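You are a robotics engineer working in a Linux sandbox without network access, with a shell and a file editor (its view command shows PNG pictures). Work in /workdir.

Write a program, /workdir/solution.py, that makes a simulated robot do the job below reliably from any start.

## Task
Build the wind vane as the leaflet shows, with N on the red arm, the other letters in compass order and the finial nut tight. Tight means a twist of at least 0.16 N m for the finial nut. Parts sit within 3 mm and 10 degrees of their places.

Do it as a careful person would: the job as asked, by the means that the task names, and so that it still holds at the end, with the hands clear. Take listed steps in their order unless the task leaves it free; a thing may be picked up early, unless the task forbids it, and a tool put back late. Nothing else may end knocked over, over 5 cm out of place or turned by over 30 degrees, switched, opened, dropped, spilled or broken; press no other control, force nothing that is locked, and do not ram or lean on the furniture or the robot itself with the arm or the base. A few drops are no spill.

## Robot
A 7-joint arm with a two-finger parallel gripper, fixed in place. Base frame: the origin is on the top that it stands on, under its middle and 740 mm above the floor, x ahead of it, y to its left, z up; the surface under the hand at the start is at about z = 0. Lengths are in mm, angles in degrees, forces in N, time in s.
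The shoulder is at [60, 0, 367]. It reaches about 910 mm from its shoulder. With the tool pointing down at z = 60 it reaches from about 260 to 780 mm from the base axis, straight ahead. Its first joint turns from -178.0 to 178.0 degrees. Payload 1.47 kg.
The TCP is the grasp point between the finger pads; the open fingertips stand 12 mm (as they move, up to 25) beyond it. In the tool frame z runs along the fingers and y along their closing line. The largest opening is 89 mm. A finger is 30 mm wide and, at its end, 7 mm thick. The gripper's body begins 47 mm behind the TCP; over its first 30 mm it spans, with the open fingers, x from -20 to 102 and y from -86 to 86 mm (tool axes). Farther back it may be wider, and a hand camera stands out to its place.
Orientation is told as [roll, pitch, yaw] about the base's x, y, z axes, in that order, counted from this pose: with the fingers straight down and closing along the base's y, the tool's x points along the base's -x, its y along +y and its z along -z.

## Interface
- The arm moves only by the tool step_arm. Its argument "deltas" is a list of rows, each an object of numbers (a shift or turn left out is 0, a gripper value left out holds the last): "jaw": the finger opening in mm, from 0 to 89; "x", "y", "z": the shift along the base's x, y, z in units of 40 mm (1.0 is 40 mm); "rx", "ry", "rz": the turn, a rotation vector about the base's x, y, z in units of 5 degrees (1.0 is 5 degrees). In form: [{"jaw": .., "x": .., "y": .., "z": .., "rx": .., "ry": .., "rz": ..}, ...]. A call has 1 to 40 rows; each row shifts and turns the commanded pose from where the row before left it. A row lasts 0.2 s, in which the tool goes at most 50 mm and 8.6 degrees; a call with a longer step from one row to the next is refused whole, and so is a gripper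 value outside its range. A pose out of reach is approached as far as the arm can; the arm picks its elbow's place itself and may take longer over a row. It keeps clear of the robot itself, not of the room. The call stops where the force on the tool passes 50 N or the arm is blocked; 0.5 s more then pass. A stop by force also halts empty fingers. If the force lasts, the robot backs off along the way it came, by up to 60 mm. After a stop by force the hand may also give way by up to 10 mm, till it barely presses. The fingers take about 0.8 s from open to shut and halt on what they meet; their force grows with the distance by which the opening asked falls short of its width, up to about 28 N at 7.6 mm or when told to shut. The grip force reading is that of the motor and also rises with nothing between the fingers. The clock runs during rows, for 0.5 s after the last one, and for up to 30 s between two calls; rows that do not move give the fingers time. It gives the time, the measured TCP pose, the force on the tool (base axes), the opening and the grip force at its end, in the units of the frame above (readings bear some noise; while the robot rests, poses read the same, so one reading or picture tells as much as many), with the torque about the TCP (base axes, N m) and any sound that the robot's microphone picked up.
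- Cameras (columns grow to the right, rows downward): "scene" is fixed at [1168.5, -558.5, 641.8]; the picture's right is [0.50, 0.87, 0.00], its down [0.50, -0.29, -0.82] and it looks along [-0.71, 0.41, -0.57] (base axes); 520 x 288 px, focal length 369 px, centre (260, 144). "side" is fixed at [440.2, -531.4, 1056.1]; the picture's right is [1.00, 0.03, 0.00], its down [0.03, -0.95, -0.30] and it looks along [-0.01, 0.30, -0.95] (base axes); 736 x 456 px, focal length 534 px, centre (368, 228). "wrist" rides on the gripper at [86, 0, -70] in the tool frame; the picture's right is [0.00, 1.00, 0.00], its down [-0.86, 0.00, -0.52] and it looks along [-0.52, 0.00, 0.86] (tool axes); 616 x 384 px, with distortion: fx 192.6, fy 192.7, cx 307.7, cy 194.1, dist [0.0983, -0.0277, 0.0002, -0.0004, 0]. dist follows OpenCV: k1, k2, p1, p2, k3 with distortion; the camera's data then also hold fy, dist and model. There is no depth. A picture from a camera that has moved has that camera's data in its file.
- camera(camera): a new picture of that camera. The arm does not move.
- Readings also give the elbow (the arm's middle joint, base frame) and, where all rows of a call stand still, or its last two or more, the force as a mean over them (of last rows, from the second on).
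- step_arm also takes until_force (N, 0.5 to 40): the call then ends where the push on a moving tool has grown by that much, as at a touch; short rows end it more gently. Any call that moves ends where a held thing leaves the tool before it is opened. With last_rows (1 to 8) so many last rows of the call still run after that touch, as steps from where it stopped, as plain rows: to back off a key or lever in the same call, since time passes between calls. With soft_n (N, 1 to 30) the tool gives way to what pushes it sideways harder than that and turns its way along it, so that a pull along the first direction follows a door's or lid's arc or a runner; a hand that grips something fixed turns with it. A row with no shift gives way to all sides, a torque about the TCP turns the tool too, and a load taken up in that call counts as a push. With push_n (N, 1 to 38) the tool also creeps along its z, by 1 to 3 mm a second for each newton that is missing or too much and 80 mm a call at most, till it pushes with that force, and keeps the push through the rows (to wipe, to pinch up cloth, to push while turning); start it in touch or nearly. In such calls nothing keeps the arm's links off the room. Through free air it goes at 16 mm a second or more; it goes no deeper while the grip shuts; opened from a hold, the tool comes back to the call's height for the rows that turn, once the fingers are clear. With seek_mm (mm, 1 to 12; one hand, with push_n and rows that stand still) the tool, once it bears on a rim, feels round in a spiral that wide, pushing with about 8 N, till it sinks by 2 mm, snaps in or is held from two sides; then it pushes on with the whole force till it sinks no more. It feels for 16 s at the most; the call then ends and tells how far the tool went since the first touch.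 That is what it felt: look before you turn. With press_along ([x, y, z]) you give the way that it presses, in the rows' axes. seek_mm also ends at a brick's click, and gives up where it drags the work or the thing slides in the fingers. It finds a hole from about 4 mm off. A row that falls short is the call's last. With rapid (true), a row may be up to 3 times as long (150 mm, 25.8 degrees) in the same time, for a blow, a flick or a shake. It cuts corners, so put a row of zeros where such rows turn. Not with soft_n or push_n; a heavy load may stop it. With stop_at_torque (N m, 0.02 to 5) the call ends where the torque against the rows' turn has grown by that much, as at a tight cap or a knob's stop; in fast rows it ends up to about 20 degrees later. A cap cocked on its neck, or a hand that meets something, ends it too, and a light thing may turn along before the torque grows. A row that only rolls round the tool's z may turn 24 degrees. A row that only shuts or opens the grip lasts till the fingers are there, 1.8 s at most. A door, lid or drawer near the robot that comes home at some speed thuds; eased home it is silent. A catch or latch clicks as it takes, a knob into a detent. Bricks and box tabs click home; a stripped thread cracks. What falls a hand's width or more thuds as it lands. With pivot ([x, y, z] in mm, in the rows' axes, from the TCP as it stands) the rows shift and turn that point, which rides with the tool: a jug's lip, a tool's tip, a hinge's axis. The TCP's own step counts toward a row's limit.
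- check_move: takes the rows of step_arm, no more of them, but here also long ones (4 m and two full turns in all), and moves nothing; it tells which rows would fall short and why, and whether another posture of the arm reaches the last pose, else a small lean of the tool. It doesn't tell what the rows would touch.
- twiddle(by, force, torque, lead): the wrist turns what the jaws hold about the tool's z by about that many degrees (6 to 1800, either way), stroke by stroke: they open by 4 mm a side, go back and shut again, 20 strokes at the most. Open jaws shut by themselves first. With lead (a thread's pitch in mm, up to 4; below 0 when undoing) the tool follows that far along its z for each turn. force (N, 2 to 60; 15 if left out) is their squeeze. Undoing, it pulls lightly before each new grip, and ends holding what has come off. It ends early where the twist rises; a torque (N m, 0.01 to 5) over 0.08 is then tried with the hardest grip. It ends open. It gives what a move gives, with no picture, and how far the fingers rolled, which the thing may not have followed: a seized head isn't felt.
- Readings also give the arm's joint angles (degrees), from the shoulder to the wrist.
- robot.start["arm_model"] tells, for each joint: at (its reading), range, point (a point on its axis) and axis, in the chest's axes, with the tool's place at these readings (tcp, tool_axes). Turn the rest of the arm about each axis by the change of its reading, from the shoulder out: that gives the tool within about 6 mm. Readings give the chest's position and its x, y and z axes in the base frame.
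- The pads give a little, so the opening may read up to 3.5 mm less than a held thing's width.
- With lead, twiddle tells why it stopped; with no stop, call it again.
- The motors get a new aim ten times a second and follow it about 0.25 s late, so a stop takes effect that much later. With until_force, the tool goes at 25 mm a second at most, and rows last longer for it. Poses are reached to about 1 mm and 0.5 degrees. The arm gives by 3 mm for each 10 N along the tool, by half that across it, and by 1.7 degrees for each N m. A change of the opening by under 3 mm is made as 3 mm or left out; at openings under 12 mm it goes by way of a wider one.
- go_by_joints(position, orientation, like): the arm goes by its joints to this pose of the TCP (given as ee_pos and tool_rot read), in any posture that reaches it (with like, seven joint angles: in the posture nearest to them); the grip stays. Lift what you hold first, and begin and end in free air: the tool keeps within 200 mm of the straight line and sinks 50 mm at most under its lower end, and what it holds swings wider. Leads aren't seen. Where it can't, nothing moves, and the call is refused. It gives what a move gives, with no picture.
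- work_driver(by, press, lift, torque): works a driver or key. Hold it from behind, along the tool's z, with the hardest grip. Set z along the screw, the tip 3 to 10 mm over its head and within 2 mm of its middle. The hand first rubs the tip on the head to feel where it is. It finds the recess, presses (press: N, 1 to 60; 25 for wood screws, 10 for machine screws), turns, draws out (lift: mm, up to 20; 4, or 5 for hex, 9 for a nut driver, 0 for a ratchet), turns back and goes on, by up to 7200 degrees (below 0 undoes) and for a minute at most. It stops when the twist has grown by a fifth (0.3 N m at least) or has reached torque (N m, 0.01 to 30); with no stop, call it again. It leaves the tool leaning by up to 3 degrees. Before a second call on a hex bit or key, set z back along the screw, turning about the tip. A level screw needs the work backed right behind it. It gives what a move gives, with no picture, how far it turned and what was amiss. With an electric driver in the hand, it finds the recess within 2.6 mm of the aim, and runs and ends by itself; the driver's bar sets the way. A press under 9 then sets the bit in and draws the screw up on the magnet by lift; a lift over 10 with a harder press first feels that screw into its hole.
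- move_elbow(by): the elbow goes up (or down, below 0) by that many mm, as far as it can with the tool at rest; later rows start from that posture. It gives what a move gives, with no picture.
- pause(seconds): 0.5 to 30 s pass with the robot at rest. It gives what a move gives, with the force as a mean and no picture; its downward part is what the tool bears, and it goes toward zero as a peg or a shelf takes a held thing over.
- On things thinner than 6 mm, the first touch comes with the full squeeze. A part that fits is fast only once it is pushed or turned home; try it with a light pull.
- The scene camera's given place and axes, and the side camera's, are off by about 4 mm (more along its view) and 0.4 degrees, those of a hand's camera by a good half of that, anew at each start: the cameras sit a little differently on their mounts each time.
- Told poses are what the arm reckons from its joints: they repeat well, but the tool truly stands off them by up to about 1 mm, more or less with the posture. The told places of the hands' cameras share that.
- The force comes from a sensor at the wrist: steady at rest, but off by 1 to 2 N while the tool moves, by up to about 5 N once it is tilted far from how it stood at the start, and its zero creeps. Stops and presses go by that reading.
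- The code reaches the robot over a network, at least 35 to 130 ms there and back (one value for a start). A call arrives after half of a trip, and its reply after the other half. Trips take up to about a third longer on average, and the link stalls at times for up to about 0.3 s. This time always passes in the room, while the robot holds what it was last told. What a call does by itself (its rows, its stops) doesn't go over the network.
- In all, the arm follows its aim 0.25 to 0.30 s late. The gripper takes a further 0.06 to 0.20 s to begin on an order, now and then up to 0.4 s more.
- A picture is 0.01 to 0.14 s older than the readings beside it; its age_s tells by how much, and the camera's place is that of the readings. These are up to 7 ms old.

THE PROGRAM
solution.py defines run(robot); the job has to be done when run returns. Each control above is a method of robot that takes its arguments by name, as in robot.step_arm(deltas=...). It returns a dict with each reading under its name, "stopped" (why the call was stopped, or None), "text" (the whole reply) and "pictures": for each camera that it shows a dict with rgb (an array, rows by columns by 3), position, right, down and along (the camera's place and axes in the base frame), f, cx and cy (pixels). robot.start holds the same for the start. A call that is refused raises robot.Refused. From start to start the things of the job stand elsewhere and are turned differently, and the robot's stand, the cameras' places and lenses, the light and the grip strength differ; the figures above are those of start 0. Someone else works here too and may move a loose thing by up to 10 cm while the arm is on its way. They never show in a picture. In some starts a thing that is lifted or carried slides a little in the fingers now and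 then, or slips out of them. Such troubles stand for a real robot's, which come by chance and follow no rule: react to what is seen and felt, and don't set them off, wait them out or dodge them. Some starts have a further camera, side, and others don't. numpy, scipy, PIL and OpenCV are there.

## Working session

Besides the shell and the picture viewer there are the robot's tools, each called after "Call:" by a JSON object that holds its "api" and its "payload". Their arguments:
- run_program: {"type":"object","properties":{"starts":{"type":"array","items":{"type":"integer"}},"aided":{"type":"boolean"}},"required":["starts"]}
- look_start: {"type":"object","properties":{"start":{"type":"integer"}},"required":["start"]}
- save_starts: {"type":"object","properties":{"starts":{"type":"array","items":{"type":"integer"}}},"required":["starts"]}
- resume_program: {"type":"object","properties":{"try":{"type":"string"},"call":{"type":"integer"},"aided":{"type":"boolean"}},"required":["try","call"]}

Start 0 reads:
clock: 0.0
ee_pos: [533.7, 28.5, 242.2]
tool_rot: [0.0, -0.1, -0.1]
wrist_force: [0.0, 0.0, 0.0]
moment: [0.0, 0.0, 0.0]
gripper_width: 88.9
gripper_force: 0.2
joint angles: [-71.9, 42.3, 86.2, 120.2, -47.4, 65.7, -142.8]
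elbow: [171.9, -173.9, 581.2]
chest position: [0.1, -0.0, 367.0]
chest axes: [[1.0, 0.0, 0.0], [0.0, 1.0, 0.0], [0.0, 0.0, 1.0]]
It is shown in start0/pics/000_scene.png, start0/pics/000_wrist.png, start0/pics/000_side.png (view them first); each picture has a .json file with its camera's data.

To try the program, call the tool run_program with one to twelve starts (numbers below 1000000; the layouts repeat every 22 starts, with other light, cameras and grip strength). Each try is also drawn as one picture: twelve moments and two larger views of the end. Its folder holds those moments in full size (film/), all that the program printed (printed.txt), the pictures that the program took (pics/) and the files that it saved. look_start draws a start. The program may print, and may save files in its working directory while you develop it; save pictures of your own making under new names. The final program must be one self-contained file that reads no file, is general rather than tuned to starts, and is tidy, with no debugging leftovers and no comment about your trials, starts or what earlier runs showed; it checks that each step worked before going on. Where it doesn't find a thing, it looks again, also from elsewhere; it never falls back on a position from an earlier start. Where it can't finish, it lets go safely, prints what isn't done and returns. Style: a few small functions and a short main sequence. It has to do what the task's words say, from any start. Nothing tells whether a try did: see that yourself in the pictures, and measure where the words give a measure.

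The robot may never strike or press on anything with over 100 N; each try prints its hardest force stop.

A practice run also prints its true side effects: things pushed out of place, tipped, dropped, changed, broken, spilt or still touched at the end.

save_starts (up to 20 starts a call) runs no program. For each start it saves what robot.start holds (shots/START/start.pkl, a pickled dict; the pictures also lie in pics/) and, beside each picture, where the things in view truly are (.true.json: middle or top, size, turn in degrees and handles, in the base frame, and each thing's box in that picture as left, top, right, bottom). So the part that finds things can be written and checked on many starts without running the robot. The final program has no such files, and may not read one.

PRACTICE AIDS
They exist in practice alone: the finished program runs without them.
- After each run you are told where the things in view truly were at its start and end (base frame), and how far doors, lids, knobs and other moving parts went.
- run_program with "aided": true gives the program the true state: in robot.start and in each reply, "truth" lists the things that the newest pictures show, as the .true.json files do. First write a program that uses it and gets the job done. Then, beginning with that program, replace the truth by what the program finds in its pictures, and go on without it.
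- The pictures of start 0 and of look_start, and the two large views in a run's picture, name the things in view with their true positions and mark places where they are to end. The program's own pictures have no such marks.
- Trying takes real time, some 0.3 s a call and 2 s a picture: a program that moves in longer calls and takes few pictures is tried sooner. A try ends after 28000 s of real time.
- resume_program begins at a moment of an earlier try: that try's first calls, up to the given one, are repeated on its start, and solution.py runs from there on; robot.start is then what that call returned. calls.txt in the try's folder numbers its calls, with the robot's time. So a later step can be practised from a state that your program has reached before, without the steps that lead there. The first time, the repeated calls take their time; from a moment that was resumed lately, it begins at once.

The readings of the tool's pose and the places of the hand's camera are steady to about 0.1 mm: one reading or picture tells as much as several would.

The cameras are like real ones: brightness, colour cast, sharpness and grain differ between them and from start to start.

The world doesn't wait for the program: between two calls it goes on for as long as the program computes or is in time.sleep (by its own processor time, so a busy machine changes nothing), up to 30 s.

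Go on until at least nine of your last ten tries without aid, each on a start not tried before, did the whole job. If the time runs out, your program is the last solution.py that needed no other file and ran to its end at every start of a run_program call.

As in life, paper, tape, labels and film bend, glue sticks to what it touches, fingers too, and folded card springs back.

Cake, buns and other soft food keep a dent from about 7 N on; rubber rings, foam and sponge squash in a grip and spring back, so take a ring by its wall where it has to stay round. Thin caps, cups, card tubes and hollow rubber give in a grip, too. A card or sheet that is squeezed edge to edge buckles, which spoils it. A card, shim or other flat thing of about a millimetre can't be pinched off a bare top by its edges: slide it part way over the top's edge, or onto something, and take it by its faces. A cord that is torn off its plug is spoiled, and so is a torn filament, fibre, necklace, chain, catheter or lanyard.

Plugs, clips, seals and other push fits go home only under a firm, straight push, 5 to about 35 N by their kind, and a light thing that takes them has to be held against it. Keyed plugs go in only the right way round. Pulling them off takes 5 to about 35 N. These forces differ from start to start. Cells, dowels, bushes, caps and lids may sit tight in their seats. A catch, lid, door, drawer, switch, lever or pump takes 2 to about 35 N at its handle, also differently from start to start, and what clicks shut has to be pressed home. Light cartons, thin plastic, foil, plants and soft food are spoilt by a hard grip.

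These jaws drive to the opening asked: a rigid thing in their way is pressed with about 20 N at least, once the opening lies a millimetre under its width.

```bash
cd /workdir; ls -laR . | head -50; cat start0/pics/*.json; nproc; free -g; python3 --version
```

```text
.:
total 16
drwxr-xr-x  4 agent agent 4096 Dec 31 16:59 .
drwxr-xr-x 22 root  root  4096 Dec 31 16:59 ..
drwxr-xr-x  2 agent agent 4096 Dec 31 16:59 pics
drwxr-xr-x  3 agent agent 4096 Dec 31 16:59 start0

./pics:
total 8
drwxr-xr-x 2 agent agent 4096 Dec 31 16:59 .
drwxr-xr-x 4 agent agent 4096 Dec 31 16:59 ..

./start0:
total 12
drwxr-xr-x 3 agent agent 4096 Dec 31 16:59 .
drwxr-xr-x 4 agent agent 4096 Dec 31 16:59 ..
drwxr-xr-x 2 agent agent 4096 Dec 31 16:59 pics

./start0/pics:
total 1080
drwxr-xr-x 2 agent agent   4096 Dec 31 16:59 .
drwxr-xr-x 3 agent agent   4096 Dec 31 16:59 ..
-rw-r--r-- 1 agent agent    196 Jan  1  1970 000_scene.json
-rw-r--r-- 1 agent agent 253665 Jan  1  1970 000_scene.png
-rw-r--r-- 1 agent agent    196 Jan  1  1970 000_side.json
-rw-r--r-- 1 agent agent 462185 Jan  1  1970 000_side.png
-rw-r--r-- 1 agent agent    270 Jan  1  1970 000_wrist.json
-rw-r--r-- 1 agent agent 368329 Jan  1  1970 000_wrist.png
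{"position": [1168.5, -558.5, 641.8], "right": [0.4988, 0.8667, 0.0], "down": [0.4975, -0.2863, -0.8189], "along": [-0.7098, 0.4084, -0.5739], "f": 369.4, "cx": 260.0, "cy": 144.0, "age_s": 0.034}{"position": [440.2, -531.4, 1056.1], "right": [0.9996, 0.0294, 0.0], "down": [0.0281, -0.9527, -0.3028], "along": [-0.0089, 0.3026, -0.9531], "f": 534.4, "cx": 368.0, "cy": 228.0, "age_s": 0.031}{"position": [448.0, 28.3, 312.7], "right": [0.0008, 1.0, 0.0015], "down": [0.8553, -0.0014, 0.5181], "along": [0.5181, 0.0009, -0.8553], "f": 192.6, "cx": 307.7, "cy": 194.1, "fy": 192.7, "dist": [0.0983, -0.0277, 0.0002, -0.0004, 0], "model": "radial", "age_s": 0.021}2
               total        used        free      shared  buff/cache   available
Mem:               3           0           3           0           0           3
Swap:              0           0           0
Python 3.13.15
```

View /workdir/start0/pics/000_scene.png

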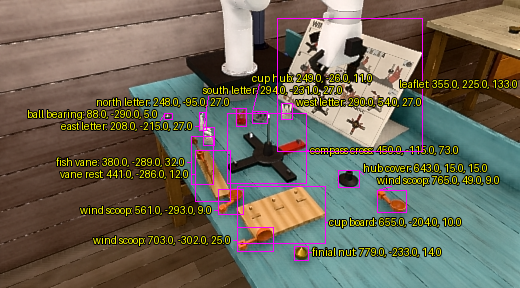

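View /workdir/start0/pics/000_wrist.png

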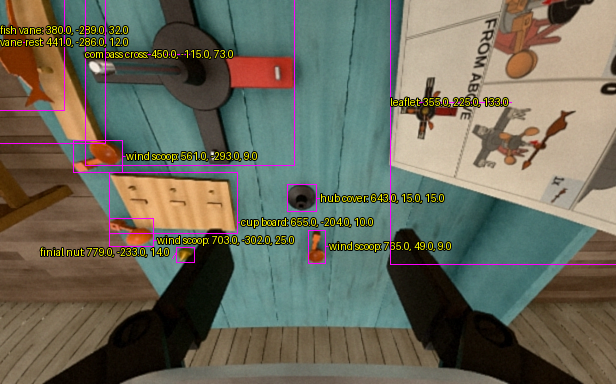

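View /workdir/start0/pics/000_side.png

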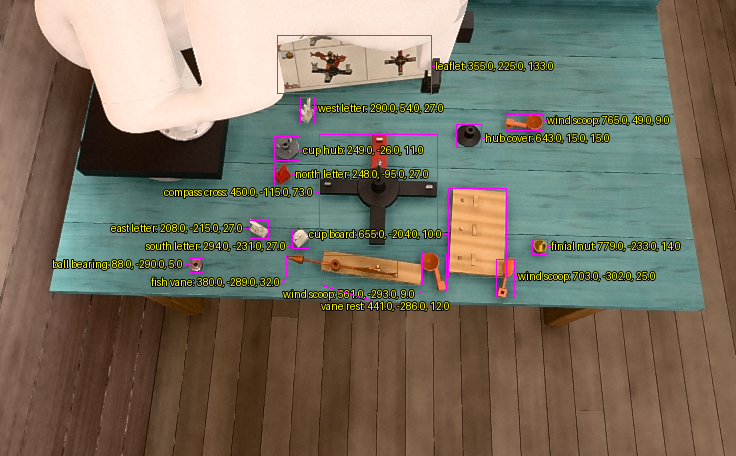

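Call:
{"api": "save_starts", "payload": {"starts": [0,1,2,3,4,5,6,7,8,9,10,11,12,13,14,15,16,17,18,19]}}

```text
shots/0: start.pkl, pics/000_scene.true.json, pics/000_wrist.true.json, pics/000_side.true.json
shots/1: start.pkl, pics/000_scene.true.json, pics/000_wrist.true.json, pics/000_side.true.json
shots/2: start.pkl, pics/000_scene.true.json, pics/000_wrist.true.json, pics/000_side.true.json
shots/3: start.pkl, pics/000_scene.true.json, pics/000_wrist.true.json, pics/000_side.true.json
shots/4: start.pkl, pics/000_scene.true.json, pics/000_wrist.true.json, pics/000_side.true.json
shots/5: start.pkl, pics/000_scene.true.json, pics/000_wrist.true.json, pics/000_side.true.json
shots/6: start.pkl, pics/000_scene.true.json, pics/000_wrist.true.json, pics/000_side.true.json
shots/7: start.pkl, pics/000_scene.true.json, pics/000_wrist.true.json, pics/000_side.true.json
shots/8: start.pkl, pics/000_scene.true.json, pics/000_wrist.true.json, pics/000_side.true.json
shots/9: start.pkl, pics/000_scene.true.json, pics/000_wrist.true.json, pics/000_side.true.json
shots/10: start.pkl, pics/000_scene.true.json, pics/000_wrist.true.json, pics/000_side.true.json
shots/11: start.pkl, pics/000_scene.true.json, pics/000_wrist.true.json, pics/000_side.true.json
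shots/12: start.pkl, pics/000_scene.true.json, pics/000_wrist.true.json, pics/000_side.true.json
shots/13: start.pkl, pics/000_scene.true.json, pics/000_wrist.true.json, pics/000_side.true.json
shots/14: start.pkl, pics/000_scene.true.json, pics/000_wrist.true.json, pics/000_side.true.json
shots/15: start.pkl, pics/000_scene.true.json, pics/000_wrist.true.json, pics/000_side.true.json
shots/16: start.pkl, pics/000_scene.true.json, pics/000_wrist.true.json, pics/000_side.true.json
shots/17: start.pkl, pics/000_scene.true.json, pics/000_wrist.true.json, pics/000_side.true.json
shots/18: start.pkl, pics/000_scene.true.json, pics/000_wrist.true.json, pics/000_side.true.json
shots/19: start.pkl, pics/000_scene.true.json, pics/000_wrist.true.json, pics/000_side.true.json
```

Call:
{"api": "save_starts", "payload": {"starts": [20,21,22,23]}}

```text
shots/20: start.pkl, pics/000_scene.true.json, pics/000_wrist.true.json, pics/000_side.true.json
shots/21: start.pkl, pics/000_scene.true.json, pics/000_wrist.true.json, pics/000_side.true.json
shots/22: start.pkl, pics/000_scene.true.json, pics/000_wrist.true.json, pics/000_side.true.json
shots/23: start.pkl, pics/000_scene.true.json, pics/000_wrist.true.json, pics/000_side.true.json
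```

```bash
cd /workdir; ls shots/0 shots/0/pics; cat shots/0/pics/000_side.true.json; echo; python3 -c "
import pickle
s=pickle.load(open('shots/0/start.pkl','rb'))
for k,v in s.items():
    if k=='pictures':
        for c,p in v.items(): print(c,{a:(b.shape if a=='rgb' else b) for a,b in p.items()})
    else: print(k,v)
"; pip list 2>/dev/null; which gcc g++ cc
```

```text
shots/0:
pics
start.pkl

shots/0/pics:
000_scene.json
000_scene.png
000_scene.true.json
000_side.json
000_side.png
000_side.true.json
000_wrist.json
000_wrist.png
000_wrist.true.json
{"time_s": 0.0, "things": [{"name": "north letter", "centre": [248.0, -95.0, 27.0], "size": [30.0, 18.0, 54.0], "yaw": -136.0, "tilt": 0, "foot_top_z": [0.0, 54.0], "box": [274, 163, 291, 185]}, {"name": "east letter", "centre": [208.0, -215.0, 27.0], "size": [30.0, 18.0, 54.0], "yaw": 151.0, "tilt": 0, "foot_top_z": [0.0, 54.0], "box": [249, 220, 268, 238]}, {"name": "south letter", "centre": [294.0, -231.0, 27.0], "size": [30.0, 18.0, 53.0], "yaw": 45.0, "tilt": 0, "foot_top_z": [0.0, 53.0], "box": [292, 229, 309, 248]}, {"name": "west letter", "centre": [290.0, 54.0, 27.0], "size": [37.0, 18.0, 54.0], "yaw": 64.0, "tilt": 0, "foot_top_z": [0.0, 54.0], "box": [300, 97, 314, 123]}, {"name": "ball bearing", "centre": [88.0, -290.0, 5.0], "size": [26.0, 26.0, 10.0], "yaw": -33.0, "tilt": 0, "foot_top_z": [0.0, 10.0], "box": [189, 258, 203, 272]}, {"name": "cup hub", "centre": [249.0, -26.0, 11.0], "size": [54.0, 54.0, 22.0], "yaw": -86.0, "tilt": 0, "foot_top_z": [0.0, 22.0], "box": [274, 136, 299, 160]}, {"name": "wind scoop", "centre": [561.0, -293.0, 9.0], "size": [77.0, 20.0, 37.0], "yaw": 103.0, "tilt": 90, "foot_top_z": [-4.0, 22.0], "box": [421, 253, 446, 291]}, {"name": "wind scoop", "centre": [703.0, -302.0, 25.0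], "size": [77.0, 20.0, 37.0], "yaw": 78.0, "tilt": 10, "foot_top_z": [0.0, 49.0], "box": [496, 259, 514, 297]}, {"name": "wind scoop", "centre": [765.0, 49.0, 9.0], "size": [77.0, 20.0, 37.0], "yaw": -12.0, "tilt": 90, "foot_top_z": [-4.0, 22.0], "box": [505, 114, 543, 130]}, {"name": "hub cover", "centre": [643.0, 15.0, 15.0], "size": [54.0, 54.0, 30.0], "yaw": -147.0, "tilt": 0, "foot_top_z": [0.0, 30.0], "box": [456, 124, 481, 147]}, {"name": "fish vane", "centre": [380.0, -289.0, 32.0], "size": [222.0, 20.0, 40.0], "yaw": 172.0, "tilt": 0, "foot_top_z": [12.0, 52.0], "box": [286, 255, 397, 277]}, {"name": "finial nut", "centre": [779.0, -233.0, 14.0], "size": [28.0, 28.0, 28.0], "yaw": 165.0, "tilt": 0, "foot_top_z": [0.0, 28.0], "box": [532, 239, 547, 254]}, {"name": "compass cross", "centre": [450.0, -115.0, 73.0], "size": [246.0, 246.0, 146.0], "yaw": 0.0, "tilt": 0, "foot_top_z": [0.0, 146.0], "box": [319, 134, 437, 245]}, {"name": "leaflet", "centre": [355.0, 225.0, 133.0], "size": [420.0, 193.0, 265.0], "yaw": 9.0, "tilt": 0, "foot_top_z": [0.0, 265.0], "box": [277, 35, 431, 93]}, {"name": "cup board", "centre": [655.0, -204.0, 10.0], "size": [110.0, 180.0, 20.0], "yaw": -4.0, "tilt": 0, "foot_top_z": [0.0, 20.0], "box": [448, 188, 506, 277]}, {"name": "vane rest", "centre": [441.0, -286.0, 12.0], "size": [200.0, 40.0, 24.0], "yaw": -7.0, "tilt": 0, "foot_top_z": [0.0, 24.0], "box": [321, 251, 422, 285]}]}
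stopped None
text clock: 0.0
ee_pos: [533.7, 28.5, 242.2]
tool_rot: [0.0, -0.1, -0.1]
wrist_force: [0.0, 0.0, 0.0]
moment: [0.0, 0.0, 0.0]
gripper_width: 88.9
gripper_force: 0.2
joint angles: [-71.9, 42.3, 86.2, 120.2, -47.4, 65.7, -142.8]
elbow: [171.9, -173.9, 581.2]
chest position: [0.1, -0.0, 367.0]
chest axes: [[1.0, 0.0, 0.0], [0.0, 1.0, 0.0], [0.0, 0.0, 1.0]]
clock 0.0
ee_pos [533.7, 28.5, 242.2]
tool_rot [0.0, -0.1, -0.1]
wrist_force [0.0, 0.0, 0.0]
moment [0.0, 0.0, 0.0]
gripper_width 88.9
gripper_force 0.2
joint angles [-71.9, 42.3, 86.2, 120.2, -47.4, 65.7, -142.8]
elbow [171.9, -173.9, 581.2]
chest position [0.1, -0.0, 367.0]
chest axes [[1.0, 0.0, 0.0], [0.0, 1.0, 0.0], [0.0, 0.0, 1.0]]
scene {'position': array([1168.5, -558.5,  641.8]), 'right': array([0.4988, 0.8667, 0.    ]), 'down': array([ 0.4975, -0.2863, -0.8189]), 'along': array([-0.7098,  0.4084, -0.5739]), 'f': 369.4, 'cx': 260.0, 'cy': 144.0, 'age_s': 0.034, 'rgb': (288, 520, 3)}
wrist {'position': array([448. ,  28.3, 312.7]), 'right': array([8.0e-04, 1.0e+00, 1.5e-03]), 'down': array([ 0.8553, -0.0014,  0.5181]), 'along': array([ 0.5181,  0.0009, -0.8553]), 'f': 192.6, 'cx': 307.7, 'cy': 194.1, 'fy': 192.7, 'dist': array([ 0.0983, -0.0277,  0.0002, -0.0004,  0.    ]), 'model': 'radial', 'age_s': 0.021, 'rgb': (384, 616, 3)}
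side {'position': array([ 440.2, -531.4, 1056.1]), 'right': array([0.9996, 0.0294, 0.    ]), 'down': array([ 0.0281, -0.9527, -0.3028]), 'along': array([-0.0089,  0.3026, -0.9531]), 'f': 534.4, 'cx': 368.0, 'cy': 228.0, 'age_s': 0.031, 'rgb': (456, 736, 3)}
arm_model {'at': [-71.86, 42.31, 86.25, 120.17, -47.44, 65.72, -142.8], 'range': [[-175.0, 175.0], [-116.0, 118.0], [-175.0, 175.0], [-3.0, 181.0], [-175.0, 175.0], [-95.0, 178.0], [-175.0, 175.0]], 'point': [[60.0, 0.0, 0.0], [60.0, 0.0, 0.0], [121.4, -187.4, 216.7], [172.0, -173.5, 214.4], [472.7, -17.6, 121.9], [472.7, -17.6, 121.9], [533.4, 28.3, 25.0]], 'axis': [[0.0, 0.0, 1.0], [0.9503, 0.3114, 0.0], [0.2096, -0.6397, 0.7395], [-0.1676, 0.7216, 0.6717], [0.7275, 0.5503, -0.4098], [-0.6034, 0.7974, -0.0003], [0.0014, 0.0007, -1.0]], 'slides': [False, False, False, False, False, False, False], 'tcp': [533.7, 28.4, -124.8], 'tool_axes': [[-1.0, 0.0015, -0.0014], [0.0015, 1.0, 0.0007], [0.0014, 0.0007, -1.0]]}which: no gcc in (/usr/local/sbin:/usr/local/bin:/usr/sbin:/usr/bin:/sbin:/bin)
which: no g++ in (/usr/local/sbin:/usr/local/bin:/usr/sbin:/usr/bin:/sbin:/bin)
which: no cc in (/usr/local/sbin:/usr/local/bin:/usr/sbin:/usr/bin:/sbin:/bin)
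```

```bash
cd /workdir; mkdir -p dev; python3 -c "
import json,glob
for s in range(24):
    d={}
    for c in ['side','scene','wrist']:
        try: t=json.load(open(f'shots/{s}/pics/000_{c}.true.json'))
        except Exception as e: continue
        for th in t['things']:
            d[(th['name'],tuple(th['centre']))]=th
    import pickle
    st=pickle.load(open(f'shots/{s}/start.pkl','rb'))
    print('==',s,list(st['pictures']),st['ee_pos'],st['tool_rot'],st['chest position'], len(d))
    if s<8:
      for k in sorted(d): th=d[k]; print('   ',th['name'],th['centre'],th['size'],th['yaw'],th['tilt'],th['foot_top_z'], th.get('handles',''))
"; python3 -c "
import cv2,scipy,numpy,PIL; print(cv2.__version__,scipy.__version__,numpy.__version__,PIL.__version__)
import importlib
for m in ['torch','sklearn','numba','matplotlib','mujoco','skimage']:
    try: importlib.import_module(m); print(m,'ok')
    except Exception as e: print(m,'no')
"
```

```text
== 0 ['scene', 'wrist', 'side'] [533.7, 28.5, 242.2] [0.0, -0.1, -0.1] [0.1, -0.0, 367.0] 16
    ball bearing [88.0, -290.0, 5.0] [26.0, 26.0, 10.0] -33.0 0 [0.0, 10.0] 
    compass cross [450.0, -115.0, 73.0] [246.0, 246.0, 146.0] 0.0 0 [0.0, 146.0] 
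    cup board [655.0, -204.0, 10.0] [110.0, 180.0, 20.0] -4.0 0 [0.0, 20.0] 
    cup hub [249.0, -26.0, 11.0] [54.0, 54.0, 22.0] -86.0 0 [0.0, 22.0] 
    east letter [208.0, -215.0, 27.0] [30.0, 18.0, 54.0] 151.0 0 [0.0, 54.0] 
    finial nut [779.0, -233.0, 14.0] [28.0, 28.0, 28.0] 165.0 0 [0.0, 28.0] 
    fish vane [380.0, -289.0, 32.0] [222.0, 20.0, 40.0] 172.0 0 [12.0, 52.0] 
    hub cover [643.0, 15.0, 15.0] [54.0, 54.0, 30.0] -147.0 0 [0.0, 30.0] 
    leaflet [355.0, 225.0, 133.0] [420.0, 193.0, 265.0] 9.0 0 [0.0, 265.0] 
    north letter [248.0, -95.0, 27.0] [30.0, 18.0, 54.0] -136.0 0 [0.0, 54.0] 
    south letter [294.0, -231.0, 27.0] [30.0, 18.0, 53.0] 45.0 0 [0.0, 53.0] 
    vane rest [441.0, -286.0, 12.0] [200.0, 40.0, 24.0] -7.0 0 [0.0, 24.0] 
    west letter [290.0, 54.0, 27.0] [37.0, 18.0, 54.0] 64.0 0 [0.0, 54.0] 
    wind scoop [561.0, -293.0, 9.0] [77.0, 20.0, 37.0] 103.0 90 [-4.0, 22.0] 
    wind scoop [703.0, -302.0, 25.0] [77.0, 20.0, 37.0] 78.0 10 [0.0, 49.0] 
    wind scoop [765.0, 49.0, 9.0] [77.0, 20.0, 37.0] -12.0 90 [-4.0, 22.0] 
== 1 ['scene', 'wrist', 'side'] [297.7, -268.7, 273.4] [0.0, 0.0, 0.0] [-0.2, 0.1, 366.9] 16
    ball bearing [683.0, -153.0, 5.0] [26.0, 26.0, 10.0] -101.0 0 [0.0, 10.0] 
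    compass cross [450.0, -135.0, 73.0] [246.0, 246.0, 146.0] -180.0 0 [0.0, 146.0] 
    cup board [205.0, -115.0, 10.0] [110.0, 180.0, 20.0] -180.0 0 [0.0, 20.0] 
    cup hub [814.0, -30.0, 11.0] [54.0, 54.0, 22.0] -111.0 0 [0.0, 22.0] 
    east letter [568.0, -313.0, 27.0] [30.0, 18.0, 54.0] -72.0 0 [0.0, 54.0] 
    finial nut [159.0, -244.0, 14.0] [28.0, 28.0, 28.0] -176.0 0 [0.0, 28.0] 
    fish vane [294.0, 24.0, 25.0] [222.0, 20.0, 40.0] -177.0 6 [-6.0, 56.0] 
    hub cover [305.0, -311.0, 15.0] [54.0, 54.0, 30.0] -92.0 0 [0.0, 30.0] 
    leaflet [478.0, -471.0, 133.0] [420.0, 193.0, 265.0] -175.0 0 [0.0, 265.0] 
    north letter [690.0, -62.0, 27.0] [30.0, 18.0, 54.0] -101.0 0 [0.0, 54.0] 
    south letter [627.0, -71.0, 27.0] [30.0, 18.0, 53.0] 129.0 0 [0.0, 53.0] 
    vane rest [460.0, 33.0, 12.0] [200.0, 40.0, 24.0] -177.0 0 [0.0, 24.0] 
    west letter [681.0, 4.0, 27.0] [37.0, 18.0, 54.0] -71.0 0 [0.0, 54.0] 
    wind scoop [91.0, -219.0, 9.0] [77.0, 20.0, 37.0] -30.0 90 [-4.0, 22.0] 
    wind scoop [152.0, -312.0, 9.0] [77.0, 20.0, 37.0] 19.0 90 [-4.0, 22.0] 
    wind scoop [282.0, -76.0, 9.0] [77.0, 20.0, 37.0] 78.0 90 [-4.0, 22.0] 
== 2 ['scene', 'wrist', 'side'] [444.0, 40.7, 318.2] [0.0, 0.0, 0.1] [0.0, 0.1, 367.0] 15
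    ball bearing [691.0, -446.0, 5.0] [26.0, 26.0, 10.0] 106.0 0 [0.0, 10.0] 
    compass cross [506.0, -201.0, 73.0] [246.0, 246.0, 146.0] 135.0 0 [0.0, 146.0] 
    cup board [313.0, -17.0, 10.0] [110.0, 180.0, 20.0] 127.0 0 [0.0, 20.0] 
    cup hub [745.0, -332.0, 11.0] [54.0, 54.0, 22.0] 14.0 0 [0.0, 22.0] 
    east letter [464.0, -387.0, 27.0] [30.0, 18.0, 54.0] -56.0 0 [0.0, 54.0] 
    finial nut [379.0, 143.0, 14.0] [28.0, 28.0, 28.0] -63.0 0 [0.0, 28.0] 
    fish vane [521.0, 35.0, 20.0] [222.0, 20.0, 40.0] 152.0 0 [0.0, 40.0] 
    hub cover [194.0, -117.0, 15.0] [54.0, 54.0, 30.0] -65.0 0 [0.0, 30.0] 
    north letter [664.0, -315.0, 27.0] [30.0, 18.0, 54.0] -137.0 0 [0.0, 54.0] 
    south letter [767.0, -461.0, 27.0] [30.0, 18.0, 53.0] 47.0 0 [0.0, 53.0] 
    vane rest [627.0, -82.0, 12.0] [200.0, 40.0, 24.0] 135.0 0 [0.0, 24.0] 
    west letter [759.0, -182.0, 27.0] [37.0, 18.0, 54.0] -152.0 0 [0.0, 54.0] 
    wind scoop [293.0, 57.0, 16.0] [77.0, 20.0, 37.0] -131.0 26 [-10.0, 42.0] 
    wind scoop [332.0, -290.0, 9.0] [77.0, 20.0, 37.0] 170.0 90 [-4.0, 22.0] 
    wind scoop [376.0, -69.0, 9.0] [77.0, 20.0, 37.0] 55.0 90 [-4.0, 22.0] 
== 3 ['scene', 'wrist', 'side'] [453.5, -94.8, 313.3] [0.0, -0.1, 0.3] [-0.0, -0.1, 366.9] 16
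    ball bearing [778.0, 10.0, 5.0] [26.0, 26.0, 10.0] 37.0 0 [0.0, 10.0] 
    compass cross [550.0, -135.0, 73.0] [246.0, 246.0, 146.0] -180.0 0 [0.0, 146.0] 
    cup board [298.0, -187.0, 10.0] [110.0, 180.0, 20.0] 171.0 0 [0.0, 20.0] 
    cup hub [804.0, -153.0, 11.0] [54.0, 54.0, 22.0] -160.0 0 [0.0, 22.0] 
    east letter [762.0, -65.0, 27.0] [30.0, 18.0, 54.0] -122.0 0 [0.0, 54.0] 
    finial nut [132.0, -198.0, 14.0] [28.0, 28.0, 28.0] -179.0 0 [0.0, 28.0] 
    fish vane [516.0, 71.0, 20.0] [222.0, 20.0, 40.0] -174.0 0 [0.0, 40.0] 
    hub cover [230.0, -341.0, 15.0] [54.0, 54.0, 30.0] 62.0 0 [0.0, 30.0] 
    leaflet [568.0, -468.0, 133.0] [420.0, 193.0, 265.0] 177.0 0 [0.0, 265.0] 
    north letter [683.0, -309.0, 27.0] [30.0, 18.0, 54.0] 146.0 0 [0.0, 54.0] 
    south letter [776.0, -224.0, 27.0] [30.0, 18.0, 53.0] 46.0 0 [0.0, 53.0] 
    vane rest [540.0, 27.0, 12.0] [200.0, 40.0, 24.0] 179.0 0 [0.0, 24.0] 
    west letter [702.0, -96.0, 27.0] [37.0, 18.0, 54.0] 84.0 0 [0.0, 54.0] 
    wind scoop [289.0, 24.0, 9.0] [77.0, 20.0, 37.0] 94.0 90 [-4.0, 22.0] 
    wind scoop [315.0, -128.0, 21.0] [77.0, 20.0, 37.0] -47.0 90 [8.0, 34.0] 
    wind scoop [577.0, -282.0, 9.0] [77.0, 20.0, 37.0] 23.0 90 [-4.0, 22.0] 
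== 4 ['scene', 'wrist', 'side'] [456.8, 73.0, 305.5] [0.0, 0.0, 0.0] [0.0, 0.1, 366.9] 15
    ball bearing [425.0, 101.0, 5.0] [26.0, 26.0, 10.0] 6.0 0 [0.0, 10.0] 
    compass cross [484.0, 293.0, 73.0] [246.0, 246.0, 146.0] -135.0 0 [0.0, 146.0] 
    cup board [256.0, 134.0, 10.0] [110.0, 180.0, 20.0] -128.0 0 [0.0, 20.0] 
    cup hub [582.0, 558.0, 11.0] [54.0, 54.0, 22.0] 114.0 0 [0.0, 22.0] 
    east letter [598.0, 483.0, 27.0] [30.0, 18.0, 54.0] 133.0 0 [0.0, 54.0] 
    finial nut [284.0, 262.0, 14.0] [28.0, 28.0, 28.0] 68.0 0 [0.0, 28.0] 
    fish vane [287.0, 347.0, 32.0] [222.0, 20.0, 40.0] 42.0 0 [12.0, 52.0] 
    hub cover [452.0, 27.0, 15.0] [54.0, 54.0, 30.0] -79.0 0 [0.0, 30.0] 
    leaflet [755.0, 64.0, 133.0] [420.0, 193.0, 265.0] -136.0 0 [0.0, 265.0] 
    north letter [650.0, 354.0, 27.0] [30.0, 18.0, 54.0] 2.0 0 [0.0, 54.0] 
    south letter [491.0, 523.0, 27.0] [30.0, 18.0, 53.0] -99.0 0 [0.0, 53.0] 
    west letter [684.0, 401.0, 27.0] [37.0, 18.0, 54.0] -60.0 0 [0.0, 54.0] 
    wind scoop [208.0, 45.0, 9.0] [77.0, 20.0, 37.0] -137.0 90 [-4.0, 22.0] 
    wind scoop [290.0, -3.0, 9.0] [77.0, 20.0, 37.0] 146.0 90 [-4.0, 22.0] 
    wind scoop [306.0, 102.0, 30.0] [77.0, 20.0, 37.0] 170.0 0 [12.0, 49.0] 
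== 5 ['scene', 'wrist', 'side'] [176.9, -316.2, 256.3] [0.0, 0.0, 0.0] [-0.1, -0.0, 367.2] 14
    ball bearing [261.0, -62.0, 5.0] [26.0, 26.0, 10.0] 100.0 0 [0.0, 10.0] 
    compass cross [350.0, -215.0, 73.0] [246.0, 246.0, 146.0] 0.0 0 [0.0, 146.0] 
    cup hub [113.0, -393.0, 11.0] [54.0, 54.0, 22.0] 10.0 0 [0.0, 22.0] 
    east letter [83.0, -278.0, 27.0] [30.0, 18.0, 54.0] 91.0 0 [0.0, 54.0] 
    finial nut [509.0, -295.0, 14.0] [28.0, 28.0, 28.0] -148.0 0 [0.0, 28.0] 
    fish vane [320.0, -379.0, 32.0] [222.0, 20.0, 40.0] -175.0 0 [12.0, 52.0] 
    hub cover [752.0, -44.0, 15.0] [54.0, 54.0, 30.0] 125.0 0 [0.0, 30.0] 
    north letter [25.0, -222.0, 27.0] [30.0, 18.0, 54.0] -62.0 0 [0.0, 54.0] 
    south letter [120.0, -173.0, 27.0] [30.0, 18.0, 53.0] 109.0 0 [0.0, 53.0] 
    vane rest [356.0, -381.0, 12.0] [200.0, 40.0, 24.0] -3.0 0 [0.0, 24.0] 
    west letter [95.0, -327.0, 27.0] [37.0, 18.0, 54.0] -10.0 0 [0.0, 54.0] 
    wind scoop [592.0, -268.0, 21.0] [77.0, 20.0, 37.0] 80.0 90 [8.0, 34.0] 
    wind scoop [632.0, -396.0, 9.0] [77.0, 20.0, 37.0] -44.0 90 [-4.0, 22.0] 
    wind scoop [660.0, -101.0, 9.0] [77.0, 20.0, 37.0] -60.0 90 [-4.0, 22.0] 
== 6 ['scene', 'wrist', 'side'] [153.1, -446.2, 255.3] [0.0, 0.0, 0.0] [-0.1, 0.1, 366.8] 15
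    ball bearing [488.0, -129.0, 5.0] [26.0, 26.0, 10.0] -50.0 0 [0.0, 10.0] 
    compass cross [343.0, -223.0, 73.0] [246.0, 246.0, 146.0] -45.0 0 [0.0, 146.0] 
    cup board [488.0, -413.0, 10.0] [110.0, 180.0, 20.0] -45.0 0 [0.0, 20.0] 
    cup hub [403.0, -41.0, 11.0] [54.0, 54.0, 22.0] 58.0 0 [0.0, 22.0] 
    east letter [189.0, -40.0, 27.0] [30.0, 18.0, 54.0] -161.0 0 [0.0, 54.0] 
    finial nut [614.0, -348.0, 14.0] [28.0, 28.0, 28.0] 87.0 0 [0.0, 28.0] 
    fish vane [355.0, -445.0, 20.0] [222.0, 20.0, 40.0] 124.0 0 [0.0, 40.0] 
    hub cover [730.0, -331.0, 15.0] [54.0, 54.0, 30.0] -134.0 0 [0.0, 30.0] 
    north letter [46.0, -178.0, 27.0] [30.0, 18.0, 54.0] -127.0 0 [0.0, 54.0] 
    south letter [192.0, -377.0, 27.0] [30.0, 18.0, 53.0] -49.0 0 [0.0, 53.0] 
    vane rest [223.0, -343.0, 12.0] [200.0, 40.0, 24.0] -45.0 0 [0.0, 24.0] 
    west letter [258.0, 65.0, 27.0] [37.0, 18.0, 54.0] 51.0 0 [0.0, 54.0] 
    wind scoop [446.0, -359.0, 14.0] [77.0, 20.0, 37.0] 121.0 90 [-2.0, 31.0] 
    wind scoop [573.0, -427.0, 9.0] [77.0, 20.0, 37.0] 43.0 90 [-4.0, 22.0] 
    wind scoop [652.0, -416.0, 9.0] [77.0, 20.0, 37.0] 106.0 90 [-4.0, 22.0] 
== 7 ['scene', 'wrist', 'side'] [332.1, 271.8, 307.1] [-0.1, 0.0, 0.0] [-0.1, 0.1, 366.8] 15
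    ball bearing [316.0, 101.0, 5.0] [26.0, 26.0, 10.0] 65.0 0 [0.0, 10.0] 
    compass cross [470.0, 166.0, 73.0] [246.0, 246.0, 146.0] 45.0 0 [0.0, 146.0] 
    cup board [656.0, 302.0, 10.0] [110.0, 180.0, 20.0] 40.0 0 [0.0, 20.0] 
    cup hub [291.0, -44.0, 11.0] [54.0, 54.0, 22.0] 121.0 0 [0.0, 22.0] 
    east letter [376.0, 298.0, 27.0] [30.0, 18.0, 54.0] -79.0 0 [0.0, 54.0] 
    finial nut [550.0, 464.0, 14.0] [28.0, 28.0, 28.0] -75.0 0 [0.0, 28.0] 
    fish vane [585.0, 52.0, 32.0] [222.0, 20.0, 40.0] 45.0 0 [12.0, 52.0] 
    hub cover [541.0, 601.0, 15.0] [54.0, 54.0, 30.0] -54.0 0 [0.0, 30.0] 
    leaflet [232.0, 400.0, 133.0] [420.0, 193.0, 265.0] 37.0 0 [0.0, 265.0] 
    north letter [255.0, 147.0, 27.0] [30.0, 18.0, 54.0] -179.0 0 [0.0, 54.0] 
    south letter [452.0, -27.0, 27.0] [30.0, 18.0, 53.0] -43.0 0 [0.0, 53.0] 
    west letter [404.0, -86.0, 27.0] [37.0, 18.0, 54.0] -59.0 0 [0.0, 54.0] 
    wind scoop [598.0, 444.0, 9.0] [77.0, 20.0, 37.0] 59.0 90 [-4.0, 22.0] 
    wind scoop [655.0, 388.0, 14.0] [77.0, 20.0, 37.0] 61.0 90 [-2.0, 31.0] 
    wind scoop [695.0, 138.0, 9.0] [77.0, 20.0, 37.0] 129.0 90 [-4.0, 22.0] 
== 8 ['scene', 'wrist', 'side'] [264.1, 310.4, 250.5] [0.0, 0.0, 0.0] [0.2, 0.0, 367.1] 15
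== 9 ['scene', 'wrist', 'side'] [404.5, -284.8, 340.5] [0.1, -0.2, -0.1] [0.1, -0.1, 367.2] 15
== 10 ['scene', 'wrist', 'side'] [452.5, -97.7, 303.9] [0.0, 0.0, 0.1] [0.1, -0.1, 367.0] 14
== 11 ['scene', 'wrist', 'side'] [243.9, 317.8, 343.2] [0.2, 0.0, -0.2] [-0.0, 0.1, 367.1] 14
== 12 ['scene', 'wrist', 'side'] [525.4, 50.7, 245.4] [0.0, 0.0, 0.0] [0.0, 0.0, 367.1] 15
== 13 ['scene', 'wrist', 'side'] [519.4, -124.5, 269.8] [0.0, 0.0, 0.0] [0.1, -0.1, 367.1] 14
== 14 ['scene', 'wrist', 'side'] [369.1, 130.7, 321.7] [0.1, 0.1, 0.0] [0.1, 0.0, 367.0] 15
== 15 ['scene', 'wrist', 'side'] [462.6, -16.2, 262.3] [0.1, -0.1, 0.1] [0.0, -0.0, 367.0] 16
== 16 ['scene', 'wrist', 'side'] [436.8, -153.9, 315.4] [0.0, 0.0, 0.0] [0.1, -0.1, 366.9] 14
== 17 ['scene', 'wrist', 'side'] [461.8, -36.5, 330.6] [0.0, -0.1, 0.0] [0.3, 0.1, 366.9] 14
== 18 ['scene', 'wrist', 'side'] [456.9, 73.6, 302.9] [0.0, 0.0, 0.0] [0.0, 0.1, 367.0] 15
== 19 ['scene', 'wrist', 'side'] [205.7, -290.9, 287.7] [0.1, -0.1, 0.0] [-0.1, 0.1, 366.8] 13
== 20 ['scene', 'wrist', 'side'] [271.1, -369.0, 342.9] [0.0, 0.0, 0.0] [0.1, 0.0, 367.1] 15
== 21 ['scene', 'wrist', 'side'] [441.0, -173.3, 299.8] [0.0, 0.0, 0.1] [0.1, 0.1, 366.9] 14
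== 22 ['scene', 'wrist', 'side'] [277.0, -331.4, 314.3] [0.0, 0.0, -0.1] [0.1, -0.2, 367.0] 14
== 23 ['scene', 'wrist', 'side'] [297.3, -235.0, 337.9] [0.0, 0.0, 0.0] [0.1, -0.0, 367.0] 15
4.12.0 1.16.1 2.3.5 12.3.0
torch no
sklearn no
numba no
matplotlib no
mujoco ok
skimage no
```

```bash
cd /workdir; python3 -c "
import cv2,numpy as np,os
ims=[]
for s in range(12):
    p=f'shots/{s}/pics/000_side.png'
    im=cv2.imread(p); 
    ims.append(cv2.resize(im,(640,400)))
    print(s,im.shape, cv2.imread(f'shots/{s}/pics/000_scene.png').shape, cv2.imread(f'shots/{s}/pics/000_wrist.png').shape)
g=np.vstack([np.hstack(ims[i*3:i*3+3]) for i in range(4)])
cv2.imwrite('dev/m.png',g)
"
```

```text
0 (456, 736, 3) (288, 520, 3) (384, 616, 3)
1 (456, 736, 3) (288, 520, 3) (384, 616, 3)
2 (456, 736, 3) (288, 520, 3) (384, 616, 3)
3 (456, 736, 3) (288, 520, 3) (384, 616, 3)
4 (456, 736, 3) (288, 520, 3) (384, 616, 3)
5 (456, 736, 3) (288, 520, 3) (384, 616, 3)
6 (456, 736, 3) (288, 520, 3) (384, 616, 3)
7 (456, 736, 3) (288, 520, 3) (384, 616, 3)
8 (456, 736, 3) (288, 520, 3) (384, 616, 3)
9 (456, 736, 3) (288, 520, 3) (384, 616, 3)
10 (456, 736, 3) (288, 520, 3) (384, 616, 3)
11 (456, 736, 3) (288, 520, 3) (384, 616, 3)
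```

View /workdir/dev/m.png

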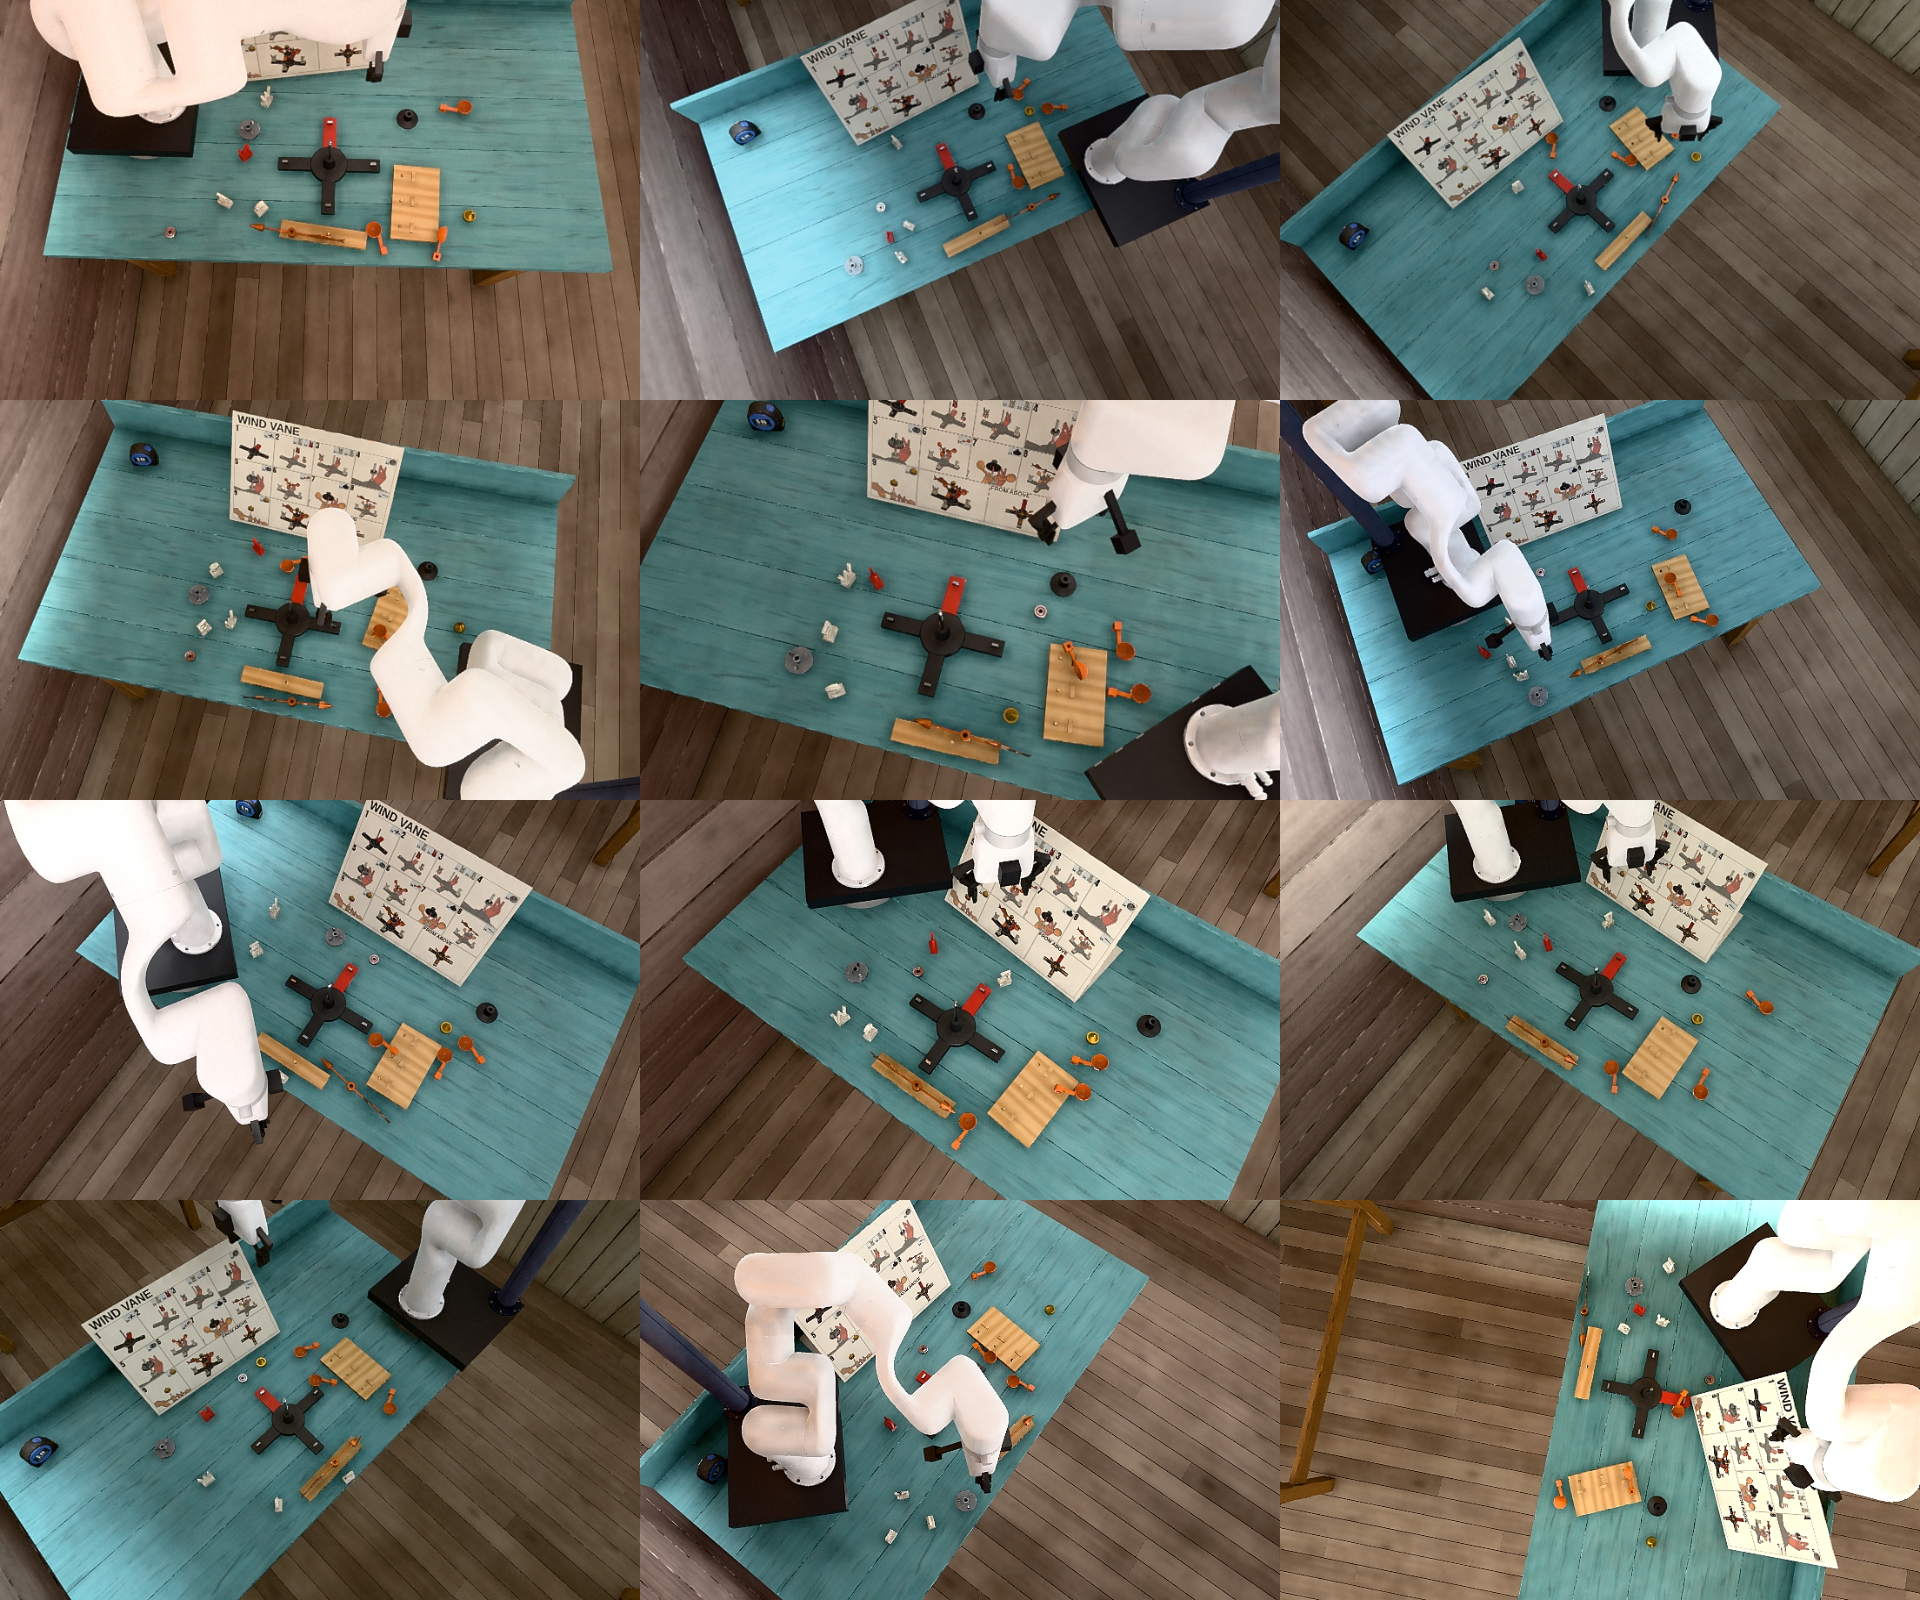

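```bash
cd /workdir; cat > dev/base.py <<'EOF'
import numpy as np, cv2, pickle
from scipy.spatial.transform import Rotation as Rot

DOWN = np.diag([-1.0, 1.0, -1.0])
CAM_T = np.array([86.0, 0.0, -70.0])
CAM_R = np.array([[0, 1, 0], [-0.856, 0, -0.517], [-0.517, 0, 0.856]]).T

def rz(a): return Rot.from_euler('z', a, degrees=True).as_matrix()
def ry(a): return Rot.from_euler('y', a, degrees=True).as_matrix()
def rx(a): return Rot.from_euler('x', a, degrees=True).as_matrix()
def unit(v): return np.asarray(v, float) / np.linalg.norm(v)
def from_rpy(r): return Rot.from_euler('xyz', r, degrees=True).as_matrix() @ DOWN
def to_rpy(R): return Rot.from_matrix(R @ DOWN).as_euler('xyz', degrees=True).tolist()

class Arm:
    def __init__(s, robot):
        s.robot = robot; s.take(robot.start); s.n = 0
    def take(s, r):
        s.r = r; s.p = np.array(r['ee_pos'], float); s.R = from_rpy(r['tool_rot']); return r
    def rows(s, p, R, step=40, turn=7, jaw=None, p0=None, R0=None):
        p0 = s.p if p0 is None else p0; R0 = s.R if R0 is None else R0
        d = np.asarray(p, float) - p0
        w = Rot.from_matrix(R @ R0.T).as_rotvec(degrees=True)
        n = int(max(1, np.ceil(np.linalg.norm(d) / step), np.ceil(np.linalg.norm(w) / turn)))
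        row = dict(zip(['x', 'y', 'z', 'rx', 'ry', 'rz'], [float(v) for v in np.r_[d / 40 / n, w / 5 / n]]))
        if jaw is not None: row['jaw'] = float(jaw)
        return [dict(row) for _ in range(n)]
    def move(s, p, R=None, step=40, turn=7, jaw=None, **kw):
        R = s.R if R is None else R
        rows = s.rows(p, R, step, turn, jaw)
        for i in range(0, len(rows), 40):
            r = s.take(s.robot.step_arm(deltas=rows[i:i + 40], **kw))
            if r['stopped']:
                print('STOP', r['stopped']); break
        return r
    def jaw(s, w):
        return s.take(s.robot.step_arm(deltas=[{'jaw': float(w)}]))
    def joints(s, p, R, like=None):
        kw = {} if like is None else {'like': like}
        return s.take(s.robot.go_by_joints(position=[float(v) for v in p], orientation=to_rpy(R), **kw))
    def pic(s, cam='wrist'):
        r = s.robot.camera(camera=cam)
        return r['pictures'][cam]

def frame_from(z, x):
    z = unit(z); x = unit(np.asarray(x, float) - z * np.dot(x, z))
    return np.column_stack([x, np.cross(z, x), z])
EOF
cat > dev/e1.py <<'EOF'
def run(robot):
    a = Arm(robot)
    print([m for m in dir(robot) if not m.startswith('_')])
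    c = np.array([355, 225, 133.]); yaw = 9
    Rl = rz(yaw)
    up = Rl @ unit([0, 183, 260]); rt = Rl @ np.array([1., 0, 0]); n = np.cross(rt, up)
    print(n)
    R = frame_from(-n, up)
    r = a.move([450, -20, 330], R)
    print(r['text']); print(r.keys(), list(r['pictures']))
    for (u, v, d) in [(0, 0, 200), (-120, 60, 130), (0, 60, 130), (120, 60, 130), (120, -40, 130), (0, -40, 130), (-120, -40, 130)]:
        camp = c + rt * u + up * (v + 50) + n * d
        p = camp - R @ CAM_T
        print(robot.check_move(deltas=a.rows(p, R))['text'])
        r = a.move(p, R)
        print(p, r['text'])
        pic = a.pic()
EOF
cat dev/base.py dev/e1.py > solution.py
```

```text
(no output)
```

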